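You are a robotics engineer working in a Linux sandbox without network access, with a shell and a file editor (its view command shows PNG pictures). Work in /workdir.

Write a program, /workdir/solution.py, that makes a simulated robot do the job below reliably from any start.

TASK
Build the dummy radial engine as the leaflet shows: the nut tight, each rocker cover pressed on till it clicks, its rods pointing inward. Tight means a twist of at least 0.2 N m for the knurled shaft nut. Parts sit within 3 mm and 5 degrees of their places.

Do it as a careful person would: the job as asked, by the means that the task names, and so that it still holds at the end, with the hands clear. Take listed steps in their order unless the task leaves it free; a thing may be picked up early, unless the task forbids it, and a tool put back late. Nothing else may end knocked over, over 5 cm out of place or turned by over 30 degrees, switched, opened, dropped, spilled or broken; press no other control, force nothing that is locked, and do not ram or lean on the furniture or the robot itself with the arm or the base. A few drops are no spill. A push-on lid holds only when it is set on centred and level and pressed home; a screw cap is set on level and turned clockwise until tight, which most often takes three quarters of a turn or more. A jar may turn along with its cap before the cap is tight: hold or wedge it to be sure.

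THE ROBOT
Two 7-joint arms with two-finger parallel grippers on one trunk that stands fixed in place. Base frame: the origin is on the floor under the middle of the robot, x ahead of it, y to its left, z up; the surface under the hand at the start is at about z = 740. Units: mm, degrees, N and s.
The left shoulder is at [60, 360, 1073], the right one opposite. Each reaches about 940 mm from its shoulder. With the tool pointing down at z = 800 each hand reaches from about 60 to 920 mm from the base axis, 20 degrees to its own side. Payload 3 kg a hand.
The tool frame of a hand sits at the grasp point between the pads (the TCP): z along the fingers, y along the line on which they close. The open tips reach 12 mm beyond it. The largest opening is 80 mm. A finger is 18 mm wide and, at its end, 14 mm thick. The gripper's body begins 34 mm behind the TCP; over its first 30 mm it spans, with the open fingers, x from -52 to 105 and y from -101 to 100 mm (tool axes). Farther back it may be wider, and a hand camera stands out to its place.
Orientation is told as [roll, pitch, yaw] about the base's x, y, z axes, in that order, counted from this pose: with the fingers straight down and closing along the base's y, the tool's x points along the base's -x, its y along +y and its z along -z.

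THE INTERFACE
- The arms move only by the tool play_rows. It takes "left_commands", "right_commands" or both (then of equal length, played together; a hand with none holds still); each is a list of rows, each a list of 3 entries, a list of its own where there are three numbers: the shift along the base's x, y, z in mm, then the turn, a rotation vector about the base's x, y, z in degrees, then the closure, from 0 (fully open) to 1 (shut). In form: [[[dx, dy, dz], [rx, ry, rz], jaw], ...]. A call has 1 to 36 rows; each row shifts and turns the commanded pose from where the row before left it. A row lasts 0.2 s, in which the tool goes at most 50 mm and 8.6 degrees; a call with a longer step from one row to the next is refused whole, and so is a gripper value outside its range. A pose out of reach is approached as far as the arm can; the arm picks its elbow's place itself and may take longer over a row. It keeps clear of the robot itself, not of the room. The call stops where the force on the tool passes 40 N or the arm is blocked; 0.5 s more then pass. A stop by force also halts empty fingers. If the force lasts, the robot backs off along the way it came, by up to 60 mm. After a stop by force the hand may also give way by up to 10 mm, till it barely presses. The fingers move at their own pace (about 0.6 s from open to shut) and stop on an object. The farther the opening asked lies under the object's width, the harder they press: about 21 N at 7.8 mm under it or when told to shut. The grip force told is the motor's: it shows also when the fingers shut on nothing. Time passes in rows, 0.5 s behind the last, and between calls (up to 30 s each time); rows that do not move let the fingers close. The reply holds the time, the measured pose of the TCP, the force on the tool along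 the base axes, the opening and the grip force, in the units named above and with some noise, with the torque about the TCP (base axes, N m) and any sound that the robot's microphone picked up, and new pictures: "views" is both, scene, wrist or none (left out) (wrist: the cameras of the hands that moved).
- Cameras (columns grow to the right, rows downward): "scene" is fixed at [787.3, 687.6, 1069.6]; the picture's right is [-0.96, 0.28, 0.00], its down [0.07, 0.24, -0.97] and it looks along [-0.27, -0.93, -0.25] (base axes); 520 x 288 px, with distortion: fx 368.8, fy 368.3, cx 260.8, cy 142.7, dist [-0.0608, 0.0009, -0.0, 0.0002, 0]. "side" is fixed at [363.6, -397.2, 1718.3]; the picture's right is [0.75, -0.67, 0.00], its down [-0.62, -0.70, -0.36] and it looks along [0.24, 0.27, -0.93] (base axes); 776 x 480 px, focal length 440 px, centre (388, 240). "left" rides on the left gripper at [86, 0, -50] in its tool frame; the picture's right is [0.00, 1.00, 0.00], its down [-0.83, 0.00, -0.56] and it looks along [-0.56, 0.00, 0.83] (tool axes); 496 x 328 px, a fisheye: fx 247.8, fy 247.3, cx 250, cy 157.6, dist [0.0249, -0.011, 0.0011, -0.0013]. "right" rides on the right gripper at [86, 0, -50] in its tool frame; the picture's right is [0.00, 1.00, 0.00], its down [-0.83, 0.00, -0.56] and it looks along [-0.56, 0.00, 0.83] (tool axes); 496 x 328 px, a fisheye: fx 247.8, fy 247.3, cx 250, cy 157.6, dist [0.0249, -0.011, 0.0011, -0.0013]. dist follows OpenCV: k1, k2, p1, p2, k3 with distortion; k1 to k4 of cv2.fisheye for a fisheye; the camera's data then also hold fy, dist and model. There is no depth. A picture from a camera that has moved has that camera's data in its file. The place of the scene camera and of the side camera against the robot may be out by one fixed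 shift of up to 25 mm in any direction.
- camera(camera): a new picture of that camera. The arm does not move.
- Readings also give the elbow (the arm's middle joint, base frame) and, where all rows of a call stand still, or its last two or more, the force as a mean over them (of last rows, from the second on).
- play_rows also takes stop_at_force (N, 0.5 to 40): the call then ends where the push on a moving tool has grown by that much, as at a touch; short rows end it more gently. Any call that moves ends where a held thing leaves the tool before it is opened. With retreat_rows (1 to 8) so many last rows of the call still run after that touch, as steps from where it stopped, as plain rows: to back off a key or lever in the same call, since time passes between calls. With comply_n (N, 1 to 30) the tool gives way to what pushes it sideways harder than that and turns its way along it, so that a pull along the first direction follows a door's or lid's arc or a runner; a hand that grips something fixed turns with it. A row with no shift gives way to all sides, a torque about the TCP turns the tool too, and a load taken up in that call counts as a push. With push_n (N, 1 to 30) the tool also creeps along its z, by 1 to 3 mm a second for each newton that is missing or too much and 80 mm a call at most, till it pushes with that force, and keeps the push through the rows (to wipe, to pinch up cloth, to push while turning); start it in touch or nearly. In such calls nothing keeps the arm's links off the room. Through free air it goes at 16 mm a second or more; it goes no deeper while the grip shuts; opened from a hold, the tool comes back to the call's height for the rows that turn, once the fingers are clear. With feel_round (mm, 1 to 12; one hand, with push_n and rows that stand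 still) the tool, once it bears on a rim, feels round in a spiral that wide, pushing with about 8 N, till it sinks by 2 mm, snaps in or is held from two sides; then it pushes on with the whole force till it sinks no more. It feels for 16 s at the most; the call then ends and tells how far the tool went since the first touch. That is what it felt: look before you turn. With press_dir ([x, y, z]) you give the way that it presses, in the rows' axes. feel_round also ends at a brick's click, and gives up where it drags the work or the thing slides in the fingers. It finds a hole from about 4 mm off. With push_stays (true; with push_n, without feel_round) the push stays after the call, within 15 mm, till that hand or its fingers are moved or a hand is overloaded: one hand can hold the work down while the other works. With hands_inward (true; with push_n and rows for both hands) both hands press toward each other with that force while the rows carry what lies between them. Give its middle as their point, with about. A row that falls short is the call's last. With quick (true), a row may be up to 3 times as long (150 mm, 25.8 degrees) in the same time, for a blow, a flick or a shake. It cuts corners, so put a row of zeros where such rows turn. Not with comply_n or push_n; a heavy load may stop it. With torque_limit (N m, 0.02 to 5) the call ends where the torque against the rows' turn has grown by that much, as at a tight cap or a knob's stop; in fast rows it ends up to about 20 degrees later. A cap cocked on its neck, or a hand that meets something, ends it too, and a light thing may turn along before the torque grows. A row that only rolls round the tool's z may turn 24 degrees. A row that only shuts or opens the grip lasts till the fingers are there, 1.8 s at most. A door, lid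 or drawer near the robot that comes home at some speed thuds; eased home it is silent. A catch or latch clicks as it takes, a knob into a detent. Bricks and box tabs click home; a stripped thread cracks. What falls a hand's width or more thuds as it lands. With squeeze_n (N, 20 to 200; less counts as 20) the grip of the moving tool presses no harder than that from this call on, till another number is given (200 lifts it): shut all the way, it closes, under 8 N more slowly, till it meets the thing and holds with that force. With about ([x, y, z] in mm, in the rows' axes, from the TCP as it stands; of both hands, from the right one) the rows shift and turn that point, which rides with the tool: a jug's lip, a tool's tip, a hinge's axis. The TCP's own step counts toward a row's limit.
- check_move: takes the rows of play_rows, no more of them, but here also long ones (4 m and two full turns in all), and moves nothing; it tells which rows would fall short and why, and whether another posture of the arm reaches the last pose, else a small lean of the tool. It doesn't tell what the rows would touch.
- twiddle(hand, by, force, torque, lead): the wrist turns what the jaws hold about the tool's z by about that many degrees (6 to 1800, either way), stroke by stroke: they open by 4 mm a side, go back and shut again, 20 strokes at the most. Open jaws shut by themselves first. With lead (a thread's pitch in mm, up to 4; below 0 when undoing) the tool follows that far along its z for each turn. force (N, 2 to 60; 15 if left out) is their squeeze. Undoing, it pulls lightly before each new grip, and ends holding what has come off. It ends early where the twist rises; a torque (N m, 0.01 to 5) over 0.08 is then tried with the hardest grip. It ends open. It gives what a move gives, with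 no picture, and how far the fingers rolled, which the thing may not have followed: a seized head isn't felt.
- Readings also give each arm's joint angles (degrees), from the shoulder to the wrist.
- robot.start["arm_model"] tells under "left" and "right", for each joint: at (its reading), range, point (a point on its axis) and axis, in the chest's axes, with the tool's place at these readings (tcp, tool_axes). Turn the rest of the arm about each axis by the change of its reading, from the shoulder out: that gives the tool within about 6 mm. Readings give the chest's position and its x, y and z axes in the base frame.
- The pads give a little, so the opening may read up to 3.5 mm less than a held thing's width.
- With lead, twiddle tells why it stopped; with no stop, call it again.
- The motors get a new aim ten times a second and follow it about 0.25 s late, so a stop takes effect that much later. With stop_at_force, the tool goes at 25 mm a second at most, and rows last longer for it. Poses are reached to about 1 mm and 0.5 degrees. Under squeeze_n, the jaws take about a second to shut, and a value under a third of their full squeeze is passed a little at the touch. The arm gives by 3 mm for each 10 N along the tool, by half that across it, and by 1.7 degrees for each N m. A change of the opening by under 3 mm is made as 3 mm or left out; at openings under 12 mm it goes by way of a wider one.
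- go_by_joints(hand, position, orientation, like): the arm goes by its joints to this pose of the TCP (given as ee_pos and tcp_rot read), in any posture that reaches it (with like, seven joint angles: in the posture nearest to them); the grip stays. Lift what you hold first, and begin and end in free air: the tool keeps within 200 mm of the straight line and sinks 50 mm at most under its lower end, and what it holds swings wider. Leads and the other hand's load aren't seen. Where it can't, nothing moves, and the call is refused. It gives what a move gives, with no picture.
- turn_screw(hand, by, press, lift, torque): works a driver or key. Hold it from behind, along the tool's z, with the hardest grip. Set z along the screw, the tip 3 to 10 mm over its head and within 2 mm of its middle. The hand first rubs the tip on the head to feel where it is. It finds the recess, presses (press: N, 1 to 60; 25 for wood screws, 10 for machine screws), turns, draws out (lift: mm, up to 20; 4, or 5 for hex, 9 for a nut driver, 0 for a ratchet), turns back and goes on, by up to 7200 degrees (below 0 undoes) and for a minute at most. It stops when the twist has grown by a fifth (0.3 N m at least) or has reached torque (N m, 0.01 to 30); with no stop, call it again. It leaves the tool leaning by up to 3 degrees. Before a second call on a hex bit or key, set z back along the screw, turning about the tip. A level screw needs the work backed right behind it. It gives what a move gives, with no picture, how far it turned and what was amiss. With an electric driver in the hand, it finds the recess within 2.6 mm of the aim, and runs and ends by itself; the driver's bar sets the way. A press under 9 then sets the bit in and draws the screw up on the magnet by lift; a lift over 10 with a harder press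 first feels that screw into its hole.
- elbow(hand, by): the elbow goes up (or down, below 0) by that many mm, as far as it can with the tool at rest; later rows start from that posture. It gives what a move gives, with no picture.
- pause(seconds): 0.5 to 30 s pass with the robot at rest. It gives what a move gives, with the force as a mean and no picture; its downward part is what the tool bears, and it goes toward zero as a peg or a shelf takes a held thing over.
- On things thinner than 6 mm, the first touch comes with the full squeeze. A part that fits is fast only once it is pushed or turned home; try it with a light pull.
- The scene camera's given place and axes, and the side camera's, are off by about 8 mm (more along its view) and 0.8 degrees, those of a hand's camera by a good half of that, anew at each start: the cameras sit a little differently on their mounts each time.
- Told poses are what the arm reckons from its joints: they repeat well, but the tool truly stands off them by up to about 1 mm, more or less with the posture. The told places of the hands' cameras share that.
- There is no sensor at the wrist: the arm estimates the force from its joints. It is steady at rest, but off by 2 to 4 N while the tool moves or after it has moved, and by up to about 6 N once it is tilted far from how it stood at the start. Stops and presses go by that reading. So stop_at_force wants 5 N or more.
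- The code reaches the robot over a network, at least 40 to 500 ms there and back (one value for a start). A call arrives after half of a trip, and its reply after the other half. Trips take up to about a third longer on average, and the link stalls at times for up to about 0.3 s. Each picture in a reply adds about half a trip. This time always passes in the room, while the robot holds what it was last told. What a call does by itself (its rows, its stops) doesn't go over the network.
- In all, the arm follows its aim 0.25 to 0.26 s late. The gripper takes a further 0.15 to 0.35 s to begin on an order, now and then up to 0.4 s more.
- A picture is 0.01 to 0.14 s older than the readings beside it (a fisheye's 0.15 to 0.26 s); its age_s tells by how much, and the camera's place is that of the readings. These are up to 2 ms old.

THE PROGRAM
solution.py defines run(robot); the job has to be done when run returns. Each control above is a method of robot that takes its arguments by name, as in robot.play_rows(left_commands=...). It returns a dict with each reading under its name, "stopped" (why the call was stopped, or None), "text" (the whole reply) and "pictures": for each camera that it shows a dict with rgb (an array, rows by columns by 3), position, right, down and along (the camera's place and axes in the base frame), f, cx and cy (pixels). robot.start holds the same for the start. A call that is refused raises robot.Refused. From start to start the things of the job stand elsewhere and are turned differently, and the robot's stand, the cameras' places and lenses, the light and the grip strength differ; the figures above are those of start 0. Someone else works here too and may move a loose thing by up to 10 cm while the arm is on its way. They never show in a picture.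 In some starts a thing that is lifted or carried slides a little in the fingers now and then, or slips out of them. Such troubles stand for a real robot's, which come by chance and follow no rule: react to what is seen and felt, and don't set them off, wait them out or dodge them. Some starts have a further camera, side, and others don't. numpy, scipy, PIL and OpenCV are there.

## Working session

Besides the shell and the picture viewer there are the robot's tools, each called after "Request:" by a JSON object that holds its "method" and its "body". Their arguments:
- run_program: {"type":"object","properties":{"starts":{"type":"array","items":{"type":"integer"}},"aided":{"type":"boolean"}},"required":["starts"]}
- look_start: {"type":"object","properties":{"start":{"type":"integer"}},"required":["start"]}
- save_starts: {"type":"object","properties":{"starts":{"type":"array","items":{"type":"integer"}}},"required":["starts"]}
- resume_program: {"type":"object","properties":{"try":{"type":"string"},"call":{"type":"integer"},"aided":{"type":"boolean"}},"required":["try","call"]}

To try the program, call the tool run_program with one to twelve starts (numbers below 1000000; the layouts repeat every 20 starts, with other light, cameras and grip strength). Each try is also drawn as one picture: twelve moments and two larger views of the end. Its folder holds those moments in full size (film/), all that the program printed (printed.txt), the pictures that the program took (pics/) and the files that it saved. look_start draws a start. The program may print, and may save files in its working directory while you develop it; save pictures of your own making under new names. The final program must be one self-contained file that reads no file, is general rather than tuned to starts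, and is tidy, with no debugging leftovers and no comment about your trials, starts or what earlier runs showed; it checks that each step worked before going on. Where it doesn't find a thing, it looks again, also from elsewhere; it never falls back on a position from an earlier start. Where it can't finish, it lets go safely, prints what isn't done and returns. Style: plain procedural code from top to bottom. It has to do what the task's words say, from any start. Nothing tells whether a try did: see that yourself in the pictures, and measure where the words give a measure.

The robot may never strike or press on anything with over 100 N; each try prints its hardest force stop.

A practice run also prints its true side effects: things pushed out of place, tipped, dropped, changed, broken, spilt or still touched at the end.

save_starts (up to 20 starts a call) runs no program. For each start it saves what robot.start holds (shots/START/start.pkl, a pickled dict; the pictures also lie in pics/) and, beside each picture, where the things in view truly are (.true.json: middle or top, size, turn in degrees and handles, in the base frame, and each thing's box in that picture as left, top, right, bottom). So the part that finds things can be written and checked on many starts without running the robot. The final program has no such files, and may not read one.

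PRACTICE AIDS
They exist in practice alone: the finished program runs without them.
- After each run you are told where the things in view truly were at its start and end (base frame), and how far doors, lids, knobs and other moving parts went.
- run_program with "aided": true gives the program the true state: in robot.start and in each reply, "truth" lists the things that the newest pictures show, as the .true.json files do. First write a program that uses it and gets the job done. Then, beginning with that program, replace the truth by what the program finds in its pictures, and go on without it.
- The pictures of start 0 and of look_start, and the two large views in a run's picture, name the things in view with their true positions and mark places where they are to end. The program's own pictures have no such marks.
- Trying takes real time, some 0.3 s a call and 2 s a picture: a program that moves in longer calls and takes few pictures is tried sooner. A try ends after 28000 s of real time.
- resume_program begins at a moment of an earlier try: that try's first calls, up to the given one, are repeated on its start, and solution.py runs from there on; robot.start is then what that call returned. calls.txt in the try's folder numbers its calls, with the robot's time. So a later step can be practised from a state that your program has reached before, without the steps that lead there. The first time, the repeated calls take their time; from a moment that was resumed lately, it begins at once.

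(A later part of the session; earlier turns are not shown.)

```bash
cd /workdir && wc -l src/*.py && cp -r src src_027 && cat src/a.py
```

```text
  554 src/a.py
   76 src/a2.py
  223 src/b.py
  194 src/c.py
  225 src/d.py
  252 src/e.py
   74 src/f.py
 1598 total
"""Builds the dummy radial engine with the two hand cameras.

Poses are 4x4 matrices in the base frame (mm, degrees). A hand's pose is the identity where its fingers point
straight down and close along y; its camera then lies toward -x. A part's origin is on its underside.
"""
from itertools import chain

import cv2
import numpy as np
from scipy.ndimage import gaussian_filter
from scipy.optimize import least_squares
from scipy.spatial import ConvexHull
from scipy.spatial.transform import Rotation

HANDS = ("left", "right")
TABLE = 740.0
CRUISE = TABLE + 175
DECK = 20.0
SHAFT_TOP = 94.0
NUT_DOWN = 80.0
TIGHT = 0.2
PALM = 34.0
SLOT = 360 / 7
SPARE_OPENING = 14.0
STIFFNESS = 2.1
MOST_SETBACKS = 7
PARKING = {1: (300, 540, TABLE + 400), -1: (300, -350, TABLE + 400)}


class Record:
    """A plain bundle of named values."""

    def __init__(self, **values):
        self.__dict__.update(values)


class Mishap(Exception):
    """A step did not go as planned; the bench has to be looked over again."""


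# Geometry

def pose(x=0.0, y=0.0, z=0.0, yaw=0.0, pitch=0.0, roll=0.0):
    m = np.eye(4)
    m[:3, :3] = Rotation.from_euler("xyz", [roll, pitch, yaw], degrees=True).as_matrix()
    m[:3, 3] = x, y, z
    return m


def nudge(step):
    """The pose made of a shift and a rotation vector."""
    m = np.eye(4)
    m[:3, :3] = cv2.Rodrigues(np.radians(np.asarray(step[3:], float)))[0]
    m[:3, 3] = step[:3]
    return m


def inv(m):
    return np.linalg.inv(m)


def apply(m, points):
    return np.asarray(points, float) @ m[:3, :3].T + m[:3, 3]


def between(a, b):
    """The shift and the rotation vector, in base axes, that lead from pose a to pose b."""
    return np.r_[b[:3, 3] - a[:3, 3], Rotation.from_matrix(b[:3, :3] @ a[:3, :3].T).as_rotvec(degrees=True)]


def apart(a, b):
    return np.linalg.norm(a[:3, 3] - b[:3, 3])


def alike(a, b, tolerance):
    return np.abs(between(a, b)).max() < tolerance


def yaw_of(m):
    return np.degrees(np.arctan2(m[1, 0], m[0, 0]))


def tilt_of(m):
    return np.degrees(np.arccos(np.clip(m[2, 2], -1, 1)))


def raised(m, height):
    return pose(z=height) @ m


def at_height(m, z):
    return raised(m, z - m[2, 3])


def lattice(*axes):
    return np.stack(np.meshgrid(*axes, indexing="ij"), -1).reshape(-1, len(axes))


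def box(x0, x1, y0, y1, z0, z1):
    return np.array([[x, y, z] for x in (x0, x1) for y in (y0, y1) for z in (z0, z1)], float)


def lathe(profile, x=0.0, y=0.0):
    n = int(np.clip(2 * max(r for r, _ in profile), 12, 64))
    a = np.arange(n) * 2 * np.pi / n
    grow = 2 / (1 + np.cos(np.pi / n))
    return np.vstack([np.c_[x + grow * r * np.cos(a), y + grow * r * np.sin(a), np.full(n, z)] for r, z in profile])


def arch(x0, x1, half, z0, z1, z2):
    a = np.radians([0, 30, 60, 90])
    side = [(half, z0)] + list(zip(half * np.cos(a), z1 + (z2 - z1) * np.sin(a)))
    return np.array([[x, s * y, z] for x in (x0, x1) for s in (-1, 1) for y, z in side])


def rounded(points, radius):
    ball = [pose(yaw=a, pitch=b)[:3, 0] for a in range(0, 360, 30) for b in range(-90, 91, 30)]
    return (np.asarray(points, float)[:, None] + radius * np.array(ball)).reshape(-1, 3)


def model(pieces, **facts):
    """Edge samples and faces of a body made of convex pieces, each given as (corner points, weight of its edges)."""
    rows, solids = [], []
    for index, (points, weight) in enumerate(pieces):
        points = np.unique(np.round(points, 6), axis=0)
        hull = ConvexHull(points)
        faces = hull.equations
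        solids.append(np.unique(np.round(faces, 4), axis=0))
        for i, (corners, neighbours) in enumerate(zip(hull.simplices, hull.neighbors)):
            for k, j in enumerate(neighbours):
                if j > i and faces[i, :3] @ faces[j, :3] < 0.9999:
                    a, b = points[np.delete(corners, k)]
                    length = np.linalg.norm(b - a)
                    count = int(length / 2.5) + 1
                    for s in (np.arange(count) + 0.5) / count:
                        rows.append([*(a + s * (b - a)), *(b - a) / length, *faces[i, :3], *faces[j, :3],
                                     weight * length / count, index])
    rows = np.array(rows)
    cloud = rows[np.unique(np.round(rows[:, :3] / 3), axis=0, return_index=True)[1], :3]
    return Record(point=rows[:, :3], tangent=rows[:, 3:6], left=rows[:, 6:9], right=rows[:, 9:12], weight=rows[:, 12],
                  owner=rows[:, 13].astype(int), solids=solids, cloud=cloud, **facts)


def joined(members, keyed=True):
    """One model of several (model, pose) pairs that hide each other."""
    first = np.cumsum([0] + [len(part.solids) for part, _ in members])
    whole = {name: np.vstack([getattr(part, name) @ at[:3, :3].T for part, at in members])
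             for name in ("tangent", "left", "right")}
    whole.update({name: np.vstack([apply(at, getattr(part, name)) for part, at in members]) for name in ("point", "cloud")})
    return Record(weight=np.concatenate([part.weight for part, _ in members]),
                  owner=np.concatenate([part.owner + k for (part, _), k in zip(members, first)]),
                  solids=[faces @ inv(at) for part, at in members for faces in part.solids], keyed=keyed, **whole)


def circle(z, radius=4.15, x=0.0):
    return lathe([(radius, z), (radius, z + 0.05)], x)


def hold(x, low, width, yaw=0.0, pitch=0.0, cost=0.0):
    """A way to take a part: the pads over its point x, the fingertips at the height low, width between them."""
    lean = np.radians(abs(pitch))
    grasp = pose(x, 0, low + 6 * np.cos(lean) + 9 * np.sin(lean), yaw) @ pose(pitch=pitch) @ pose(z=6)
    return Record(grasp=grasp, width=width, opening=width + SPARE_OPENING, cost=cost + abs(pitch) / 5)


def keyed_holds(x, low, width):
    return [hold(x, low + rise, width, yaw, pitch, cost=rise + (yaw == 0))
            for yaw, pitch, rise in ((180, 0, 0), (180, 0, 3), (180, 12, 0), (0, 15, 0), (0, 15, 3), (0, 32, -2))]


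# The kit. core: points inside a part's coloured body; middle: where its colour or bore shows from above; seats: its
# places on the plate; entry: how far above its seat it meets its pegs, stud, boss or shaft; holds: the ways to carry
# it to its seat; keyed: whether its turn about the upright matters; sure: the least quality of a fit that counts.

SPOKES = [pose(yaw=k * SLOT) for k in range(7)]
RIM = model([(circle(DECK, 100), 0.5)], keyed=False)
HUB = model(
    [(lathe([(29, DECK), (29, 28)]), 0.5), (lathe([(4, 28), (4, SHAFT_TOP)]), 0.5)]
    + [(apply(spoke, lathe([(2, DECK), (2, DECK + 6)], r)), 3) for spoke in SPOKES for r in (52, 80)], colour="grey")
PLATE = joined([(RIM, np.eye(4)), (HUB, np.eye(4))])
CYLINDER = model(
    [(arch(-49.2, 8.7, 10.9, 0, 8.8, 19), 1), (box(-57, -49.2, -8.7, 8.7, 0.5, 7.7), 2),
     (np.vstack([box(-7.2, 6.8, -8.9, 8.9, 18.7, 23.6), box(-6.7, 6.3, -8.4, 8.4, 18.7, 24.1)]), 2),
     (np.vstack([box(-3, 3, -3, 3, 24.1, 29.1), box(-2, 2, -2, 2, 24.1, 30.1)]), 1.5),
     (circle(-0.1, 2.3, -35), 2), (circle(-0.1, 2.3, -7), 2)]
    + [(arch(3.8 * i - 49.2, 3.8 * i - 47.3, 14, 0.6, 11.3, 22.2), 1 if i == 0 else 0.05) for i in range(10)]
    + [(arch(3.8 * i - 49.2, 3.8 * i - 47.3, 15.9, 0.6, 12.9, 23.7), 1 if i == 14 else 0.05) for i in range(10, 15)],
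    name="cylinder", colour="grey", core=np.vstack([box(-45, 5, -8, 8, 3, 16), box(-28, -12, -9, 9, 3, 16)]),
    middle=(-21, 0, 14), seats=[spoke @ pose(87, 0, DECK) for spoke in SPOKES], entry=6,
    holds=keyed_holds(-21, 4, 28), keyed=True, sure=0.45)
CRANKCASE = model(
    [(lathe([(37, 0), (37, 9), (33, 14)]), 1), (lathe([(20, 14), (20, 27), (19, 28)]), 1),
     (circle(28), 6), (circle(-0.1), 6)],
    name="crankcase front", colour="grey", core=np.vstack([lathe([(33, 4)])[::6], lathe([(16, 22)])[::6]]),
    middle=(0, 0, 28), seats=[pose(z=28)], entry=66, holds=[hold(0, 16.5, 40)], keyed=False, sure=0.55)
RING = model(
    [(lathe([(29.5, 0), (29.5, 8), (28.6, 9)]), 1), (circle(9, 20.45), 2)],
    name="ignition ring", colour="yellow", core=lathe([(25, 3), (25, 6)])[::7],
    middle=(0, 0, 6), seats=[pose(z=42)], entry=14, holds=[hold(0, 2, 59)], keyed=False, sure=0.55)
HOUSING = model(
    [(lathe([(22, 0), (22, 4), (21, 10), (18.5, 16.5), (15.8, 21), (13.1, 24)]), 1),
     (circle(24), 4), (circle(-0.1), 4)],
    name="gear housing", colour="blue", core=lathe([(18, 3), (11, 20)])[::5],
    middle=(0, 0, 12), seats=[pose(z=56)], entry=38, holds=[hold(0, 2, 44)], keyed=False, sure=0.6)
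NUT = model(
    [(lathe([(13.3, 0), (13.3, 13.1), (12.5, 14)]), 1), (circle(14), 3), (circle(-0.1), 3)],
    name="shaft nut", colour="grey", core=lathe([(10, 2), (10, 12)])[::3],
    middle=(0, 0, 14), seats=[pose(z=87)], entry=7, holds=[hold(0, 2.5, 26.5)], keyed=False, sure=0.65)
COVER = model(
    [(rounded(box(-6, 6, -13, 13, 2, 10), 2), 1), (box(-3.2, 3.2, -3.2, 3.2, -0.1, -0.05), 2)]
    + [(lathe([(1.55, 12), (1.55, 12.7)], 0, y), 3) for y in (-8, 8)]
    + [(rounded([[-8, 9.3 * side, 2.5], [-43.5, 5.2 * side, 2.5]], 1.35), 0.4) for side in (-1, 1)],
    name="rocker cover", colour="red", core=box(-5, 5, -12, 12, 3, 9),
    middle=(0, 0, 7), seats=[spoke @ pose(87, 0, DECK + 24.3) for spoke in SPOKES], entry=4,
    holds=keyed_holds(0, 2, 30) + [hold(0, 5.5, 16, yaw, cost=6) for yaw in (90, 270)], keyed=True, sure=0.6)
KIT = (CYLINDER, CRANKCASE, RING, HOUSING, NUT, COVER)


def hand_boxes(opening):
    """The gripper as boxes (x0, x1, y0, y1, z0, z1) in the hand's frame."""
    half = opening / 2
    return np.array([(-9, 9, half, half + 14, -12, 10), (-9, 9, -half - 14, -half, -12, 10),
                     (-10, 10, half, half + 30, 10, PALM), (-10, 10, -half - 30, -half, 10, PALM),
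                     (-32, 32, -104, 104, PALM, 100), (25, 52, -20, 20, PALM, 100), (-105, -32, -15, 15, PALM, 70),
                     (-50, 50, -50, 50, 100, 260)])


# Pictures and model fitting

def project(view, points):
    c = (np.asarray(points, float) - view.camera[:3, 3]) @ view.camera[:3, :3]
    r = np.maximum(np.hypot(c[..., 0], c[..., 1]), 1e-9)
    angle = np.arctan2(r, c[..., 2])
    scale = angle * np.polyval(view.lens, np.minimum(angle * angle, 3.0)) / r
    return view.centre + view.focal * c[..., :2] * scale[..., None]


def on_level(view, uv, z):
    """Where the rays of these pixels meet the height z."""
    xy = (np.asarray(uv, float) - view.centre) / view.focal
    angle = bent = np.maximum(np.linalg.norm(xy, axis=-1, keepdims=True), 1e-9)
    for _ in range(5):
        angle = bent / np.polyval(view.lens, angle * angle)
    ray = np.concatenate([xy * np.sin(angle) / bent, np.cos(angle)], -1) @ view.camera[:3, :3].T
    return view.camera[:3, 3] + ray * (z - view.camera[2, 3]) / np.minimum(ray[..., 2:], -1e-3)


def sample(image, uv):
    flat = np.asarray(uv, np.float32).reshape(-1, 2)
    padded = np.zeros((len(flat) // 1024 * 1024 + 1024, 2), np.float32)
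    padded[:len(flat)] = flat
    out = cv2.remap(image, padded.reshape(-1, 1024, 2), None, cv2.INTER_LINEAR)
    return out.reshape(len(padded), -1)[:len(flat)].reshape(uv.shape[:-1] + image.shape[2:])


def vivid(colours):
    return 2 * colours - colours.mean(-1, keepdims=True)


def disc(size):
    return cv2.getStructuringElement(cv2.MORPH_ELLIPSE, (size, size))


def blank_out(view, points, mask):
    """Clears the hull of these points in a mask of the view; what is cleared in view.free is left out of all fits."""
    hull = cv2.convexHull(np.round(project(view, points)).astype(np.int32))
    cv2.fillConvexPoly(mask, hull, 0)
    cv2.polylines(mask, [hull], True, 0, 3)


def make_view(picture, hand, tool, opening, mount):
    told = np.eye(4)
    told[:3] = np.array([picture["right"], picture["down"], picture["along"], picture["position"]]).T
    soft = cv2.GaussianBlur(picture["rgb"].astype(np.float32), (0, 0), 0.7) + 25
    tone = vivid(np.log(soft))
    gx, gy = cv2.Sobel(tone, cv2.CV_32F, 1, 0, scale=1 / 8), cv2.Sobel(tone, cv2.CV_32F, 0, 1, scale=1 / 8)
    xx, xy, yy = (gx * gx).sum(2), (gx * gy).sum(2), (gy * gy).sum(2)
    view = Record(
        hand=hand, tool=tool, told=told, camera=told @ mount, lens=[*picture["dist"][::-1], 1.0],
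        centre=np.array([picture["cx"], picture["cy"]]), focal=np.array([picture["f"], picture["fy"]]), soft=soft,
        grain=np.dstack([xx - yy, 2 * xy]) / (xx + yy + 0.08 ** 2)[..., None], free=np.zeros(xx.shape, np.float32))
    cv2.circle(view.free, np.round(view.centre).astype(int), int(1.1 * picture["f"]), 1, -1)
    cv2.rectangle(view.free, (0, 0), (xx.shape[1] - 1, xx.shape[0] - 1), 0, 5)
    half = opening / 2
    for side in (-1, 1):
        tip = box(-9, 9, half + 1, half + 14, -12, 6)
        link = np.vstack([box(-9, 9, half + 4, half + 16, 4, 6), box(-9, 9, half + 10, half + 32, 28, PALM)])
        for piece in (tip, link, box(-26, 0, 0, 50, PALM, 60), box(-26, 0, 50, 104, PALM, 60)):
            blank_out(view, apply(tool, piece * [1, side, 1]), view.free)
    return view


def outline(part, eye):
    """Which edge samples of the part show from the eye (given in the part's frame)."""
    ray = eye - part.point
    ray /= np.linalg.norm(ray, axis=1, keepdims=True)
    left, right = (part.left * ray).sum(1) > 0, (part.right * ray).sum(1) > 0
    sharp = (part.left * part.right).sum(1) < 0.8
    keep = np.flatnonzero((left != right) | (left & right & sharp))
    for index, faces in enumerate(part.solids):
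        gap = (part.point[keep] + 0.3 * ray[keep]) @ faces[:, :3].T + faces[:, 3]
        rate = ray[keep] @ faces[:, :3].T
        reach = -gap / np.where(np.abs(rate) < 1e-9, 1e-9, rate)
        enter = np.where(rate <= -1e-9, reach, 0).max(1, initial=0)
        leave = np.where(rate > -1e-9, reach, np.inf).min(1, initial=np.inf)
        keep = keep[(enter >= leave) | (part.owner[keep] == index)]
    return keep


def seen_edges(view, part, place):
    """The part's edge samples in the view: points, pixel normals and weights, and the share that isn't covered."""
    keep = outline(part, apply(inv(place), view.camera[:3, 3]))
    points = part.point[keep]
    uv = project(view, apply(place, points))
    along = (project(view, apply(place, points + 0.05 * part.tangent[keep])) - uv) / 0.05
    size = np.maximum(np.linalg.norm(along, axis=1), 1e-6)
    weight, free = part.weight[keep] * size, sample(view.free, uv) > 0.9
    normal = along[:, ::-1] * [-1, 1] / size[:, None]
    return points[free], normal[free], weight[free], weight[free].sum() / max(weight.sum(), 1e-9)


def pixel_rates(view, place, points):
    uv = project(view, apply(place, points))
    return uv, np.stack([(project(view, apply(place @ nudge(0.01 * e), points)) - uv) / 0.01 for e in np.eye(6)], -1)


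def doubled(normal):
    """Directions with their angle doubled, so that opposite ones are alike."""
    return np.c_[normal[:, 0] ** 2 - normal[:, 1] ** 2, 2 * normal[:, 0] * normal[:, 1]]


def search(view, part, place, span, pixels):
    """Tries a grid of poses, span (mm, degrees) to either side, for the best agreement of edge directions."""
    points, normal, weight, shown = seen_edges(view, part, place)
    if shown < 0.15:
        return place, 0.0
    chosen = np.searchsorted(np.cumsum(weight), (np.arange(240) + 0.5) / 240 * weight.sum())
    uv, rates = (a.astype(np.float32) for a in pixel_rates(view, place, points[chosen]))
    paces = pixels / np.maximum(np.sqrt((rates ** 2).sum(1).mean(0)), 0.05)
    axes = [np.linspace(-s, s, 2 * int(np.ceil(s / pace)) + 1) for s, pace in zip(span, paces)]
    grid = lattice(*axes).astype(np.float32)
    expected = doubled(normal[chosen]).ravel().astype(np.float32)
    score = np.concatenate([
        sample(view.grain, uv + (chunk @ rates.reshape(-1, 6).T).reshape(len(chunk), -1, 2)).reshape(len(chunk), -1)
        @ expected for chunk in np.array_split(grid, len(grid) // 2000 + 1)])
    return place @ nudge(grid[score.argmax()]), score.max() / len(chosen)


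def edge_offsets(view, uv, normal, width):
    """How far along its normal each sample's nearest edge lies (pixels), and how clear that edge is (0 to 1)."""
    s = np.arange(-width - 0.75, width + 0.8, 0.25)
    profile = sample(view.soft, uv[:, None] + s[:, None] * normal[:, None])
    profile = vivid(profile / np.maximum(profile.mean(1, keepdims=True), 1))
    slope = np.linalg.norm(profile[:, 4:] - profile[:, :-4], axis=-1)
    before, here, after, s = slope[:, :-2], slope[:, 1:-1], slope[:, 2:], s[3:-3]
    merit = np.where((here >= before) & (here > after) & (here > 0.035), np.sqrt(here) / (1 + (s / width) ** 2), 0)
    peak = np.arange(len(uv)), merit.argmax(1)
    shift = (before - after)[peak] / np.minimum(2 * (before - 2 * here + after)[peak], -1e-9)
    return s[peak[1]] + 0.25 * np.clip(shift, -1, 1), np.where(merit[peak] > 0, here[peak] / (here[peak] + 0.1), 0)


def match_edges(view, edges, place, width):
    """For each edge sample: its rates along its normal, its offset, its edge's strength, its weight, and if it agrees."""
    points, normal, weight, _ = edges
    uv, rates = pixel_rates(view, place, points)
    offset, strength = edge_offsets(view, uv, normal, width)
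    grain = sample(view.grain, uv)
    parallel = (grain * doubled(normal)).sum(1) > 0.5 * np.linalg.norm(grain, axis=1)
    return np.einsum("nk,nkj->nj", normal, rates), offset, strength, weight, parallel & (np.abs(offset) < 0.9)


def refine(views, part, place, expected, slack):
    """Pulls the part's edges onto the pictures'; slack is the likely error of the expected pose on its six axes.

    Returns the pose and the share of the edges that agree with the pictures.
    """
    seen = [(view, edges) for view in views for edges in [seen_edges(view, part, place)] if edges[3] >= 0.15]
    if not seen:
        return place, 0.0
    moved = between(np.eye(4), inv(expected) @ place) / np.where(slack > 0, slack, np.inf)
    for width in (2.5, 2.0, 1.5, 1.5, 1.5):
        matches = [match_edges(view, edges, place, width) for view, edges in seen]
        rates, offset, strength, weight, agrees = map(np.concatenate, zip(*matches))
        rates, trust = rates * slack, weight * strength / (1 + (offset / (0.4 * width)) ** 2)
        step = np.linalg.solve(np.eye(6) + rates.T @ (rates * trust[:, None]), rates.T @ (offset * trust) - moved)
        place, moved = place @ nudge(step * slack), moved + step
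    return place, weight @ (np.minimum(2 * strength, 1) * agrees) / weight.sum()


def fit(view, part, place, span, slack=None):
    """The part's pose within span (x, y, z, roll, pitch, yaw in its own axes) of place, and the fit's quality.

    With slack, the likely error of place on these axes, it keeps to place in what the view leaves open.
    """
    axes = np.array([1, 1, 1, 1, 1, part.keyed], float)
    span = axes * span
    turns = np.linspace(-span[5], span[5], 2 * max(int(np.ceil(span[5] / 12)), 1) + 1)[1::2]
    tries = [search(view, part, place @ pose(yaw=turn), np.minimum(span, [99] * 5 + [12]), 1.8) for turn in turns]
    best = search(view, part, max(tries, key=lambda found: found[1])[0], np.minimum(span, 2), 0.9)[0]
    return refine([view], part, best, *((best, np.minimum(span, 2)) if slack is None else (place, axes * slack)))


def fit_lying(view, part, place, span):
    """Like fit, but with span in level axes about the part's middle, however the part lies."""
    middle = pose(*apply(place, part.middle))
    lie = inv(middle) @ place
    found, quality = fit(view, joined([(part, lie)], part.keyed or 10 < tilt_of(place) < 170), middle, span)
    return found @ lie, quality


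# Reading the bench

CELL = 2.0
GRID = np.stack(np.meshgrid(np.arange(150, 1000, CELL), np.arange(-750, 750, CELL), [TABLE], indexing="ij"), -1)[:, :, 0]
MAT_TINT = (-0.38, 0.2)


def tints(view):
    """Per pixel: log(red / green), log(green / blue) and log(green), with the colour cast taken out by the mat."""
    red, green, blue = cv2.split(np.log(cv2.GaussianBlur(view.soft, (0, 0), 0.7) - 20))
    tint = np.dstack([red - green, green - blue, green])
    mat = (tint[..., 0] < -0.2) & (tint[..., 1] > 0) & (view.free > 0)
    if mat.sum() > 2000:
        tint[..., :2] += np.float32(MAT_TINT - np.median(tint[mat][:, :2], axis=0))
    return tint


def overhead(views):
    """The tints of the table top on GRID, each cell from the nearest camera that sees it (NaN where none does)."""
    top, nearest = np.full(GRID.shape, np.nan, np.float32), np.full(GRID.shape[:2], np.inf)
    for view in views:
        uv, distance = project(view, GRID), np.linalg.norm(GRID - view.camera[:3, 3], axis=-1)
        better = (sample(cv2.erode(view.free, disc(25), borderValue=1), uv) > 0.99) & (distance < nearest)
        top[better], nearest[better] = sample(tints(view), uv[better]), distance[better]
    return top


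def patches(mask, close=1, clean=1):
    """The connected patches of a mask as arrays of (row, column), the largest first."""
    mask = cv2.morphologyEx(mask.astype(np.uint8), cv2.MORPH_CLOSE, disc(close))
    count, labels = cv2.connectedComponents(cv2.morphologyEx(mask, cv2.MORPH_OPEN, disc(clean)))
    cells = np.argwhere(labels)
    owner = labels[labels > 0]
    return sorted((cells[owner == i] for i in range(1, count)), key=len, reverse=True)


def is_green(top):
    return (top[..., 0] < -0.22) & (top[..., 1] > 0.05)


def find_mat(top):
    """The corners (x, y) of the cutting mat before the robot, front right and back left."""
    mats = [GRID[tuple(patch.T)][:, :2] for patch in patches(is_green(top), 3, 5) if len(patch) * CELL ** 2 > 4e4]
    if not mats:
        raise RuntimeError("the cutting mat is not in sight")
    return np.percentile(min(mats, key=lambda mat: abs(mat[:, 1].mean())), [0.2, 99.8], axis=0)


def within(corners):
    return ((GRID[..., :2] > corners[0]) & (GRID[..., :2] < corners[1])).all(-1)


def find_wall(top, mat):
    """The y of the wall, from the dark seam at the table's right end."""
    strip = np.ma.masked_invalid(top[(GRID[:, 0, 0] > mat[0, 0]) & (GRID[:, 0, 0] < mat[1, 0]), :, 2])
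    depth = np.ma.median(np.minimum(strip[:, :-16], strip[:, 16:]) - strip[:, 8:-8], axis=0).filled(0)
    y = GRID[0, 8:-8, 1]
    return y[np.argmax(depth * (y < mat[0, 1] - 25) * (y > mat[0, 1] - 250))] + 4


def find_leaflet(top, mat):
    """Points on the leaflet, which leans back behind the mat."""
    pale = (top[..., 0] + top[..., 1] < 0.42) & (top[..., 0] > -0.1) & within([mat[1] - (60, 800), mat[1] + (150, -60)])
    pale = cv2.morphologyEx(pale.astype(np.uint8), cv2.MORPH_OPEN, disc(7)) > 0
    foot, y = GRID[1:][pale[1:] & ~pale[:-1]][:, :2].T
    if len(y) < 50:
        return np.zeros((0, 3))
    lines = [(slope, offset) for slope in np.arange(-0.5, 0.5, 0.01) for offset in (foot - slope * y)[::10]]
    slope, offset = max(lines, key=lambda line: (np.abs(foot - line[0] * y - line[1]) < 4).sum())
    along = np.sort(y[np.abs(foot - slope * y - offset) < 10])
    along = max(np.split(along, np.flatnonzero(np.diff(along) > 30) + 1), key=len)
    across, up = np.meshgrid(np.arange(along[0] - 10, along[-1] + 15, 8), np.arange(0, 270, 8))
    back = up * np.tan(np.radians(30))
    return np.stack([offset + slope * across + back, across - slope * back, TABLE + up], -1).reshape(-1, 3)


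def find_clutter(top, mat):
    """Points over whatever stands on the neighbour's mat."""
    beside = within([(mat[0, 0] + 15, mat[1, 1] + 45), mat[1] + (-15, 200)])
    things = patches(beside & ~is_green(top) & np.isfinite(top[..., 0]), 1, 21)
    return np.vstack([np.zeros((0, 3))] + [GRID[tuple(patch[(patch % 3 == 0).all(1)].T)] + (0, 0, 48) for patch in things])


def colours(view):
    """Masks of the pixels that have the parts' colours, and of those in a small dark hole."""
    warm, yellow, light = cv2.split(tints(view))
    hole = cv2.erode(light, cv2.circle(np.zeros((13, 13), np.uint8), (6, 6), 6, 1)) - light > 0.2
    return {"red": (warm > 0.6) & (yellow < 0.6), "yellow": (yellow > 0.72) & (warm < 0.55), "blue": yellow < -0.1,
            "grey": (warm > -0.2) & (warm + yellow < 0.33), "hole": hole,
            "blue hole": hole & (cv2.erode(yellow, disc(13)) < 0), "grey hole": hole & (cv2.erode(yellow, disc(13)) < 0.12)}


def hints(view, engine):
    """(part, pose) pairs where a patch of the picture has that part's colour or bore and about its size.

    On the engine's plate only the nut counts, which mirrors the plate and so can't be found there by its colour.
    """
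    masks = colours(view)
    cues = ((COVER, "red", 3, 3, 250, 1300), (RING, "yellow", 3, 1, 500, 2800), (HOUSING, "blue", 3, 5, 600, 3000),
            (HOUSING, "blue hole", 1, 1, 3, 100), (CYLINDER, "grey", 3, 9, 700, 4000),
            (CRANKCASE, "grey hole", 1, 1, 3, 100), (NUT, "hole", 1, 1, 3, 100))
    for part, cue, close, clean, least, most in cues:
        for patch in patches(masks[cue] & (view.free > 0), close, clean):
            for floor, nearest, farthest in [(TABLE, 105, np.inf)] + [(TABLE + DECK, 55, 102)] * (part is NUT):
                spot, right, down = on_level(view, patch.mean(0)[::-1] + [(0, 0), (1, 0), (0, 1)], floor + part.middle[2])
                if (least < len(patch) * np.linalg.norm(np.cross(right - spot, down - spot)) < most
                        and nearest < np.hypot(*(spot - engine[:3, 3])[:2]) < farthest):
                    yield part, pose(*spot - part.middle)


def find_parts(views, wanted, engine):
    """Those of the wanted parts that these views show standing upright."""
    leads = [(view, part, place) for view in views for part, place in hints(view, engine) if part in wanted]
    found, tried = [], []
    for view, part, place in sorted(leads, key=lambda lead: apart(lead[0].camera, lead[2])):
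        if apart(view.camera, place) > 440 or sum(other is part and apart(at, place) < 15 for other, at in tried) >= 3:
            continue
        tried.append((part, place))
        place, quality = fit_lying(view, part, place, (9, 9, 0, 0, 0, 180))
        if quality > part.sure and seen_edges(view, part, place)[3] > 0.7:
            found.append(Record(part=part, place=place, quality=quality))
    kept = []
    for item in sorted(found, key=lambda item: (item.part is NUT, -item.quality)):
        if (all(np.hypot(*(centre_of(item) - centre_of(other))[:2]) > 24 for other in kept)
                and sum(other.part is item.part for other in kept) < wanted.count(item.part)):
            kept.append(item)
    return kept


def find_engine(views, mat, engine):
    """The pose of the engine, which is the widest thing on the mat, and the fit's quality."""
    top = overhead(views)
    covered = within(mat) & np.isfinite(top[..., 0]) & ~is_green(top)
    width = cv2.distanceTransform(covered.astype(np.uint8), cv2.DIST_L2, 5)
    seed = pose(*GRID[np.unravel_index(width.argmax(), width.shape)])
    views = sorted(views, key=lambda view: -seen_edges(view, RIM, seed)[3] / apart(view.camera, seed))[:2]
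    rims = [fit(view, RIM, seed, (30, 30, 8, 0, 0, 0))[0] for view in views]
    place, quality = max((fit(view, engine, rim, (3, 3, 0, 0, 0, 180), (2, 2, 2, 0, 0, 2)) for view, rim in zip(views, rims)),
                         key=lambda t: t[1])
    return at_height(place, TABLE), quality


def centre_of(item):
    return apply(item.place, item.part.middle)
```

```bash
cd /workdir && cat src/d.py
```

```text
# Looking the bench over

def look_past_load(job, arm, goal):
    travel(job, arm, goal)
    arm.jaw = 1.0 if arm.load else 0.0
    view = look(arm, goal)
    if arm.load:
        blank_out(view, apply(view.tool @ arm.load.held, arm.load.part.cloud), view.free)
    return view


def look_from_first(job, arm, goals):
    """A list with the picture from the first of these poses that the arm can take up, if there is one."""
    points = obstacles(job)
    for goal in goals:
        if clearance(job, points, goal, 80) > 15 and posture(job, arm, goal) is not None:
            return [look_past_load(job, arm, goal)]
    return []


def survey_views(job):
    """Pictures of the whole mat and its surroundings, from other places each time; the arm with a load goes last."""
    views, middle = [], job.mat[:, 1].mean()
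    shift = pose(*[(0, 0, 0), (30, 40, 0), (-30, -30, 30), (0, 60, 60)][job.surveys % 4])
    job.surveys += 1
    for arm in sorted(job.arms, key=lambda arm: arm.load is not None):
        inner, outer = (middle + 130, middle + 310) if arm.side > 0 else (middle - 90, max(middle - 250, job.wall + 160))
        for ahead, y, pitch in ((60, outer, 20), (260, outer, 8), (260, inner, 8), (60, inner, 20)):
            wish = shift @ pose(job.mat[0, 0] + ahead, y, TABLE + 260, pitch=pitch) @ pose(86, 0, -50)
            views += look_from_first(job, arm, [pose(-back) @ wish for back in range(0, 200, 20)])
    return views


def views_around(job, arm, centre):
    """Yields close pictures of this point from several sides."""
    toward = (arm.pivots[0] - centre) * [1, 1, 0]
    for yaw, height, x, y in ((0, 165, -10, 70), (0, 125, 20, -70), (90, 155, 10, 60), (90, 125, 30, -50),
                              (180, 125, 20, -60), (180, 165, -10, 60)):
        wish = pose(*centre + (0, 0, height), -arm.side * yaw) @ pose(x, y)
        yield from look_from_first(job, arm, [pose(*toward / np.linalg.norm(toward) * back) @ wish for back in range(0, 120, 20)])


def read_room(job):
    """Finds the mat and what the hands must keep clear of. Returns the pictures that it took."""
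    views = [look_past_load(job, arm, pose(430, arm.side * 250, TABLE + 280, pitch=15)) for arm in job.arms]
    job.mat = find_mat(overhead(views))
    job.wall = find_wall(overhead(views), job.mat)
    near = survey_views(job)
    top = overhead(views + near)
    job.mat = find_mat(top)
    job.wall, job.leaflet, job.clutter = find_wall(top, job.mat), find_leaflet(top, job.mat), find_clutter(top, job.mat)
    job.leaflet_foot = job.leaflet[:, 0].min(initial=1000)
    return near


def locate_engine(job, views):
    job.plate, quality = find_engine(views, job.mat, job.engine)
    if quality < 0.5:
        raise Mishap("the engine is not in sight")


def locate_parts(job, views):
    """Notes the loose parts that stand where they were known to; returns the others, which want a closer look."""
    for view in views:
        view.camera = view.told @ job.arms[HANDS.index(view.hand)].mount
    carried = [arm.load.part for arm in job.arms if arm.load]
    found = find_parts(views, [part for part in KIT for _ in open_seats(job, part)[carried.count(part):]], job.plate)
    job.loose = [item for item in found if not job.begun or any(
        other.part is item.part and any(alike(place, other.place, 8) for place in turned(item.part, item.place))
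        for other in job.loose)]
    for item in found:
        job.clutter = job.clutter[np.linalg.norm(job.clutter[:, :2] - centre_of(item)[:2], axis=1) > 60]
    return [item for item in found if item not in job.loose]


def fit_mount(views, plate):
    """How the camera truly sits, from views of the bare plate; with the plate's pose and the misfit in pixels."""
    matches = []
    for view in views:
        points, normal, weight, _ = seen_edges(view, PLATE, view.plate)
        uv = project(view, apply(view.plate, points))
        offset, strength = edge_offsets(view, uv, normal, 1.5)
        matches.append((view, points, normal, (uv * normal).sum(1) + offset, np.sqrt(weight * strength / 4)))

    def misfit(x):
        errors = [x / [10, 10, 10, 1, 1, 1, 50, 50, 50]]
        for view, points, normal, measured, trust in matches:
            view.camera = view.told @ nudge(x[:6])
            uv = project(view, apply(plate @ pose(x[6], x[7], 0, x[8]), points))
            errors.append(trust * ((uv * normal).sum(1) - measured))
        return np.concatenate(errors)

    result = least_squares(misfit, np.zeros(9), loss="soft_l1", f_scale=0.3)
    x = result.x
    return nudge(x[:6]), plate @ pose(x[6], x[7], 0, x[8]), np.abs(result.fun[9:]).sum() / sum(m[4].sum() for m in matches)


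def calibrate(job, arm):
    """Measures the hand camera's place by looking at the bare plate from several sides."""
    views = []
    for view in views_around(job, arm, job.plate[:3, 3]):
        view.plate, quality = fit(view, PLATE, job.plate, (20, 20, 8, 0, 0, 3), (5, 5, 5, 1, 1, 2))
        if quality < 0.55:
            raise Mishap("the plate is not where it was")
        views.append(view)
    if len(views) < 4:
        raise RuntimeError(f"the {arm.hand} arm cannot look at the plate from all sides")
    mount, plate, misfit = fit_mount(views, job.plate)
    if misfit > 0.8:
        raise Mishap("the views of the plate do not agree")
    arm.mount, job.plate, arm.calibrated = mount, plate, True


def see_engine(job, view):
    """The engine's pose as this view shows it."""
    plate, quality = fit(view, job.engine, job.plate, (7, 7, 0, 0, 0, 12), (3, 3, 1, 0.15, 0.15, 4))
    if quality < 0.5:
        raise Mishap("the engine is not where it was")
    job.plate = pose(*plate[:2, 3], TABLE, yaw_of(plate))
    return plate


def see_seat(job, view, part, seat):
    """Where this seat is; a cover's seat goes by its cylinder, as far as that has play on its pegs."""
    place = at_height(see_engine(job, view) @ seat, TABLE + seat[2, 3])
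    if part is COVER:
        head = pose(z=COVER.seats[0][2, 3] - DECK)
        cylinder, quality = fit(view, CYLINDER, place @ inv(head), (1.5, 1.5, 0, 0, 0, 1.5), (1, 1, 0, 0, 0, 1))
        if quality > CYLINDER.sure and np.hypot(*between(place, cylinder @ head)[:2]) < 1.1:
            place = cylinder @ head
    return pose(*place[:3, 3], yaw_of(place))


def is_home(part, seat, place):
    """Whether a part at this place sits on this seat; a cover may still want pressing and the nut may be run down."""
    error = between(np.eye(4), inv(seat) @ place)
    return (np.hypot(*error[:2]) < 3 and -9 < error[2] < (5.5 if part is COVER else 3)
            and tilt_of(place) < 6 and abs(error[5]) * part.keyed < 6)


def see_seated(view, part, seat):
    """The part's pose if this view shows it home on this seat, else None."""
    home, quality = fit(view, part, seat, (1.5, 1.5, 0, 0, 0, 1.5), (1, 1, 0.5, 0.3, 0.3, 1))
    span = (4, 4, 4, 0, 8, 6) if part.keyed else (2, 2, 8, 0, 0, 0)
    astray, better = fit(view, part, raised(seat, span[2]), span, (3, 3, 4, 4, 4, 4))
    if better > quality + 0.08:
        home, quality = astray, better
    return home if quality > part.sure + 0.05 * (part is CYLINDER) and is_home(part, seat, home) else None


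def close_views(job, spot):
    """Pictures of this spot from several sides, by the arm that is nearer, or by both if that gives too few."""
    views = []
    for arm in sorted(job.arms, key=lambda arm: np.linalg.norm(spot - arm.pivots[0]) + 100 * arm.parked):
        if len(views) < 4:
            views += views_around(job, arm, spot - (0, 0, 8))
    return views


def clearest(views, spot, count):
    around = spot + box(-20, 20, -20, 20, 0, 0)
    return sorted(views, key=lambda view: np.linalg.norm(view.camera[:3, 3] - spot)
                  / (sample(view.free, project(view, around)).mean() + 0.01))[:count]


def inspect_seats(job, part):
    """Strikes those parts of this kind off the mounted ones that are no longer home. Returns its pictures."""
    views, kept = close_views(job, job.plate[:3, 3] + (0, 0, 40)), []
    for view in views:
        view.plate = fit(view, job.engine, job.plate, (7, 7, 0, 0, 0, 6), (3, 3, 1, 0.15, 0.15, 4))[0]
    for other, seat in job.mounted:
        near = clearest(views, apply(job.plate @ seat, other.middle), 3)
        if other is not part or sum(see_seated(view, part, view.plate @ seat) is not None for view in near) >= 2:
            kept.append((other, seat))
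    set_mounted(job, kept)
    return views


def known_pieces(job, part):
    """Sets of points whose hulls cover the known things that may show this part's colour."""
    things = [(HUB, job.plate)] + [(other, job.plate @ seat) for other, seat in job.mounted]
    things += [(item.part, item.place) for item in job.loose]
    fixtures = np.vstack([job.leaflet, job.clutter])[::7, None] + box(-8, 8, -30, 30, -48, 8)
    return list(np.maximum(fixtures, (0, -np.inf, TABLE))) + [
        apply(place, other.point[other.owner == piece]) for other, place in things
        if part.colour in (other.colour, "grey") for piece in np.unique(other.owner)]


def seek(job, part, spot):
    """Looks closely for a part that lies any way up near this spot and notes it. Tells whether it is there."""
    views, known = close_views(job, spot), known_pieces(job, part)
    if len(views) < 2:
        return False
    spot = next(likely_spots(views, part, known, [(*spot[:2] - 45, TABLE + 2), (*spot[:2] + 45, spot[2] + 35)], 3), spot)
    place, quality = find_fallen(clearest(views, spot, 4), part, known, spot)
    if quality < part.sure + 0.1:
        spot = apply(place, part.core.mean(0))
        place, quality = max((place, quality), find_fallen(clearest(views, spot, 4), part, known, spot), key=lambda t: t[1])
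    item = Record(part=part, place=place)
    taken = [centre_of(other) for other in job.loose if other.part is part or part is NUT] + [
        apply(job.plate @ seat, other.middle) for other, seat in job.mounted if other is part]
    if quality < part.sure or any(np.linalg.norm(centre_of(item) - centre) < 8 for centre in taken):
        return False
    seats = [seat for seat in open_seats(job, part) if is_home(part, job.plate @ seat, place)]
    if seats:
        set_mounted(job, job.mounted + [(part, seats[0])])
        job.unpressed = job.unpressed or part is COVER
    else:
        if tilt_of(place) < 5 and abs(place[2, 3] - TABLE) < 2.5:
            item.place = pose(*place[:2, 3], TABLE, yaw_of(place))
        job.loose.append(item)
    return True


def hunt(job, part, views, leads):
    """Seeks the missing parts of this kind at these spots, and then wherever the pictures show their colour."""
    bench = [(job.mat[0, 0] - 30, job.wall, TABLE + 2), (*job.mat[1] + (170, 230), TABLE + 95)]
    tried = []
    while missing(job, part) and len(tried) < len(leads) + 4:
        spots = chain(leads, likely_spots(views, part, known_pieces(job, part), bench, 5))
        spot = next((spot for spot in spots if all(np.linalg.norm(spot - other) > 25 for other in tried)), None)
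        if spot is None:
            return
        tried.append(spot)
        seek(job, part, spot)
```

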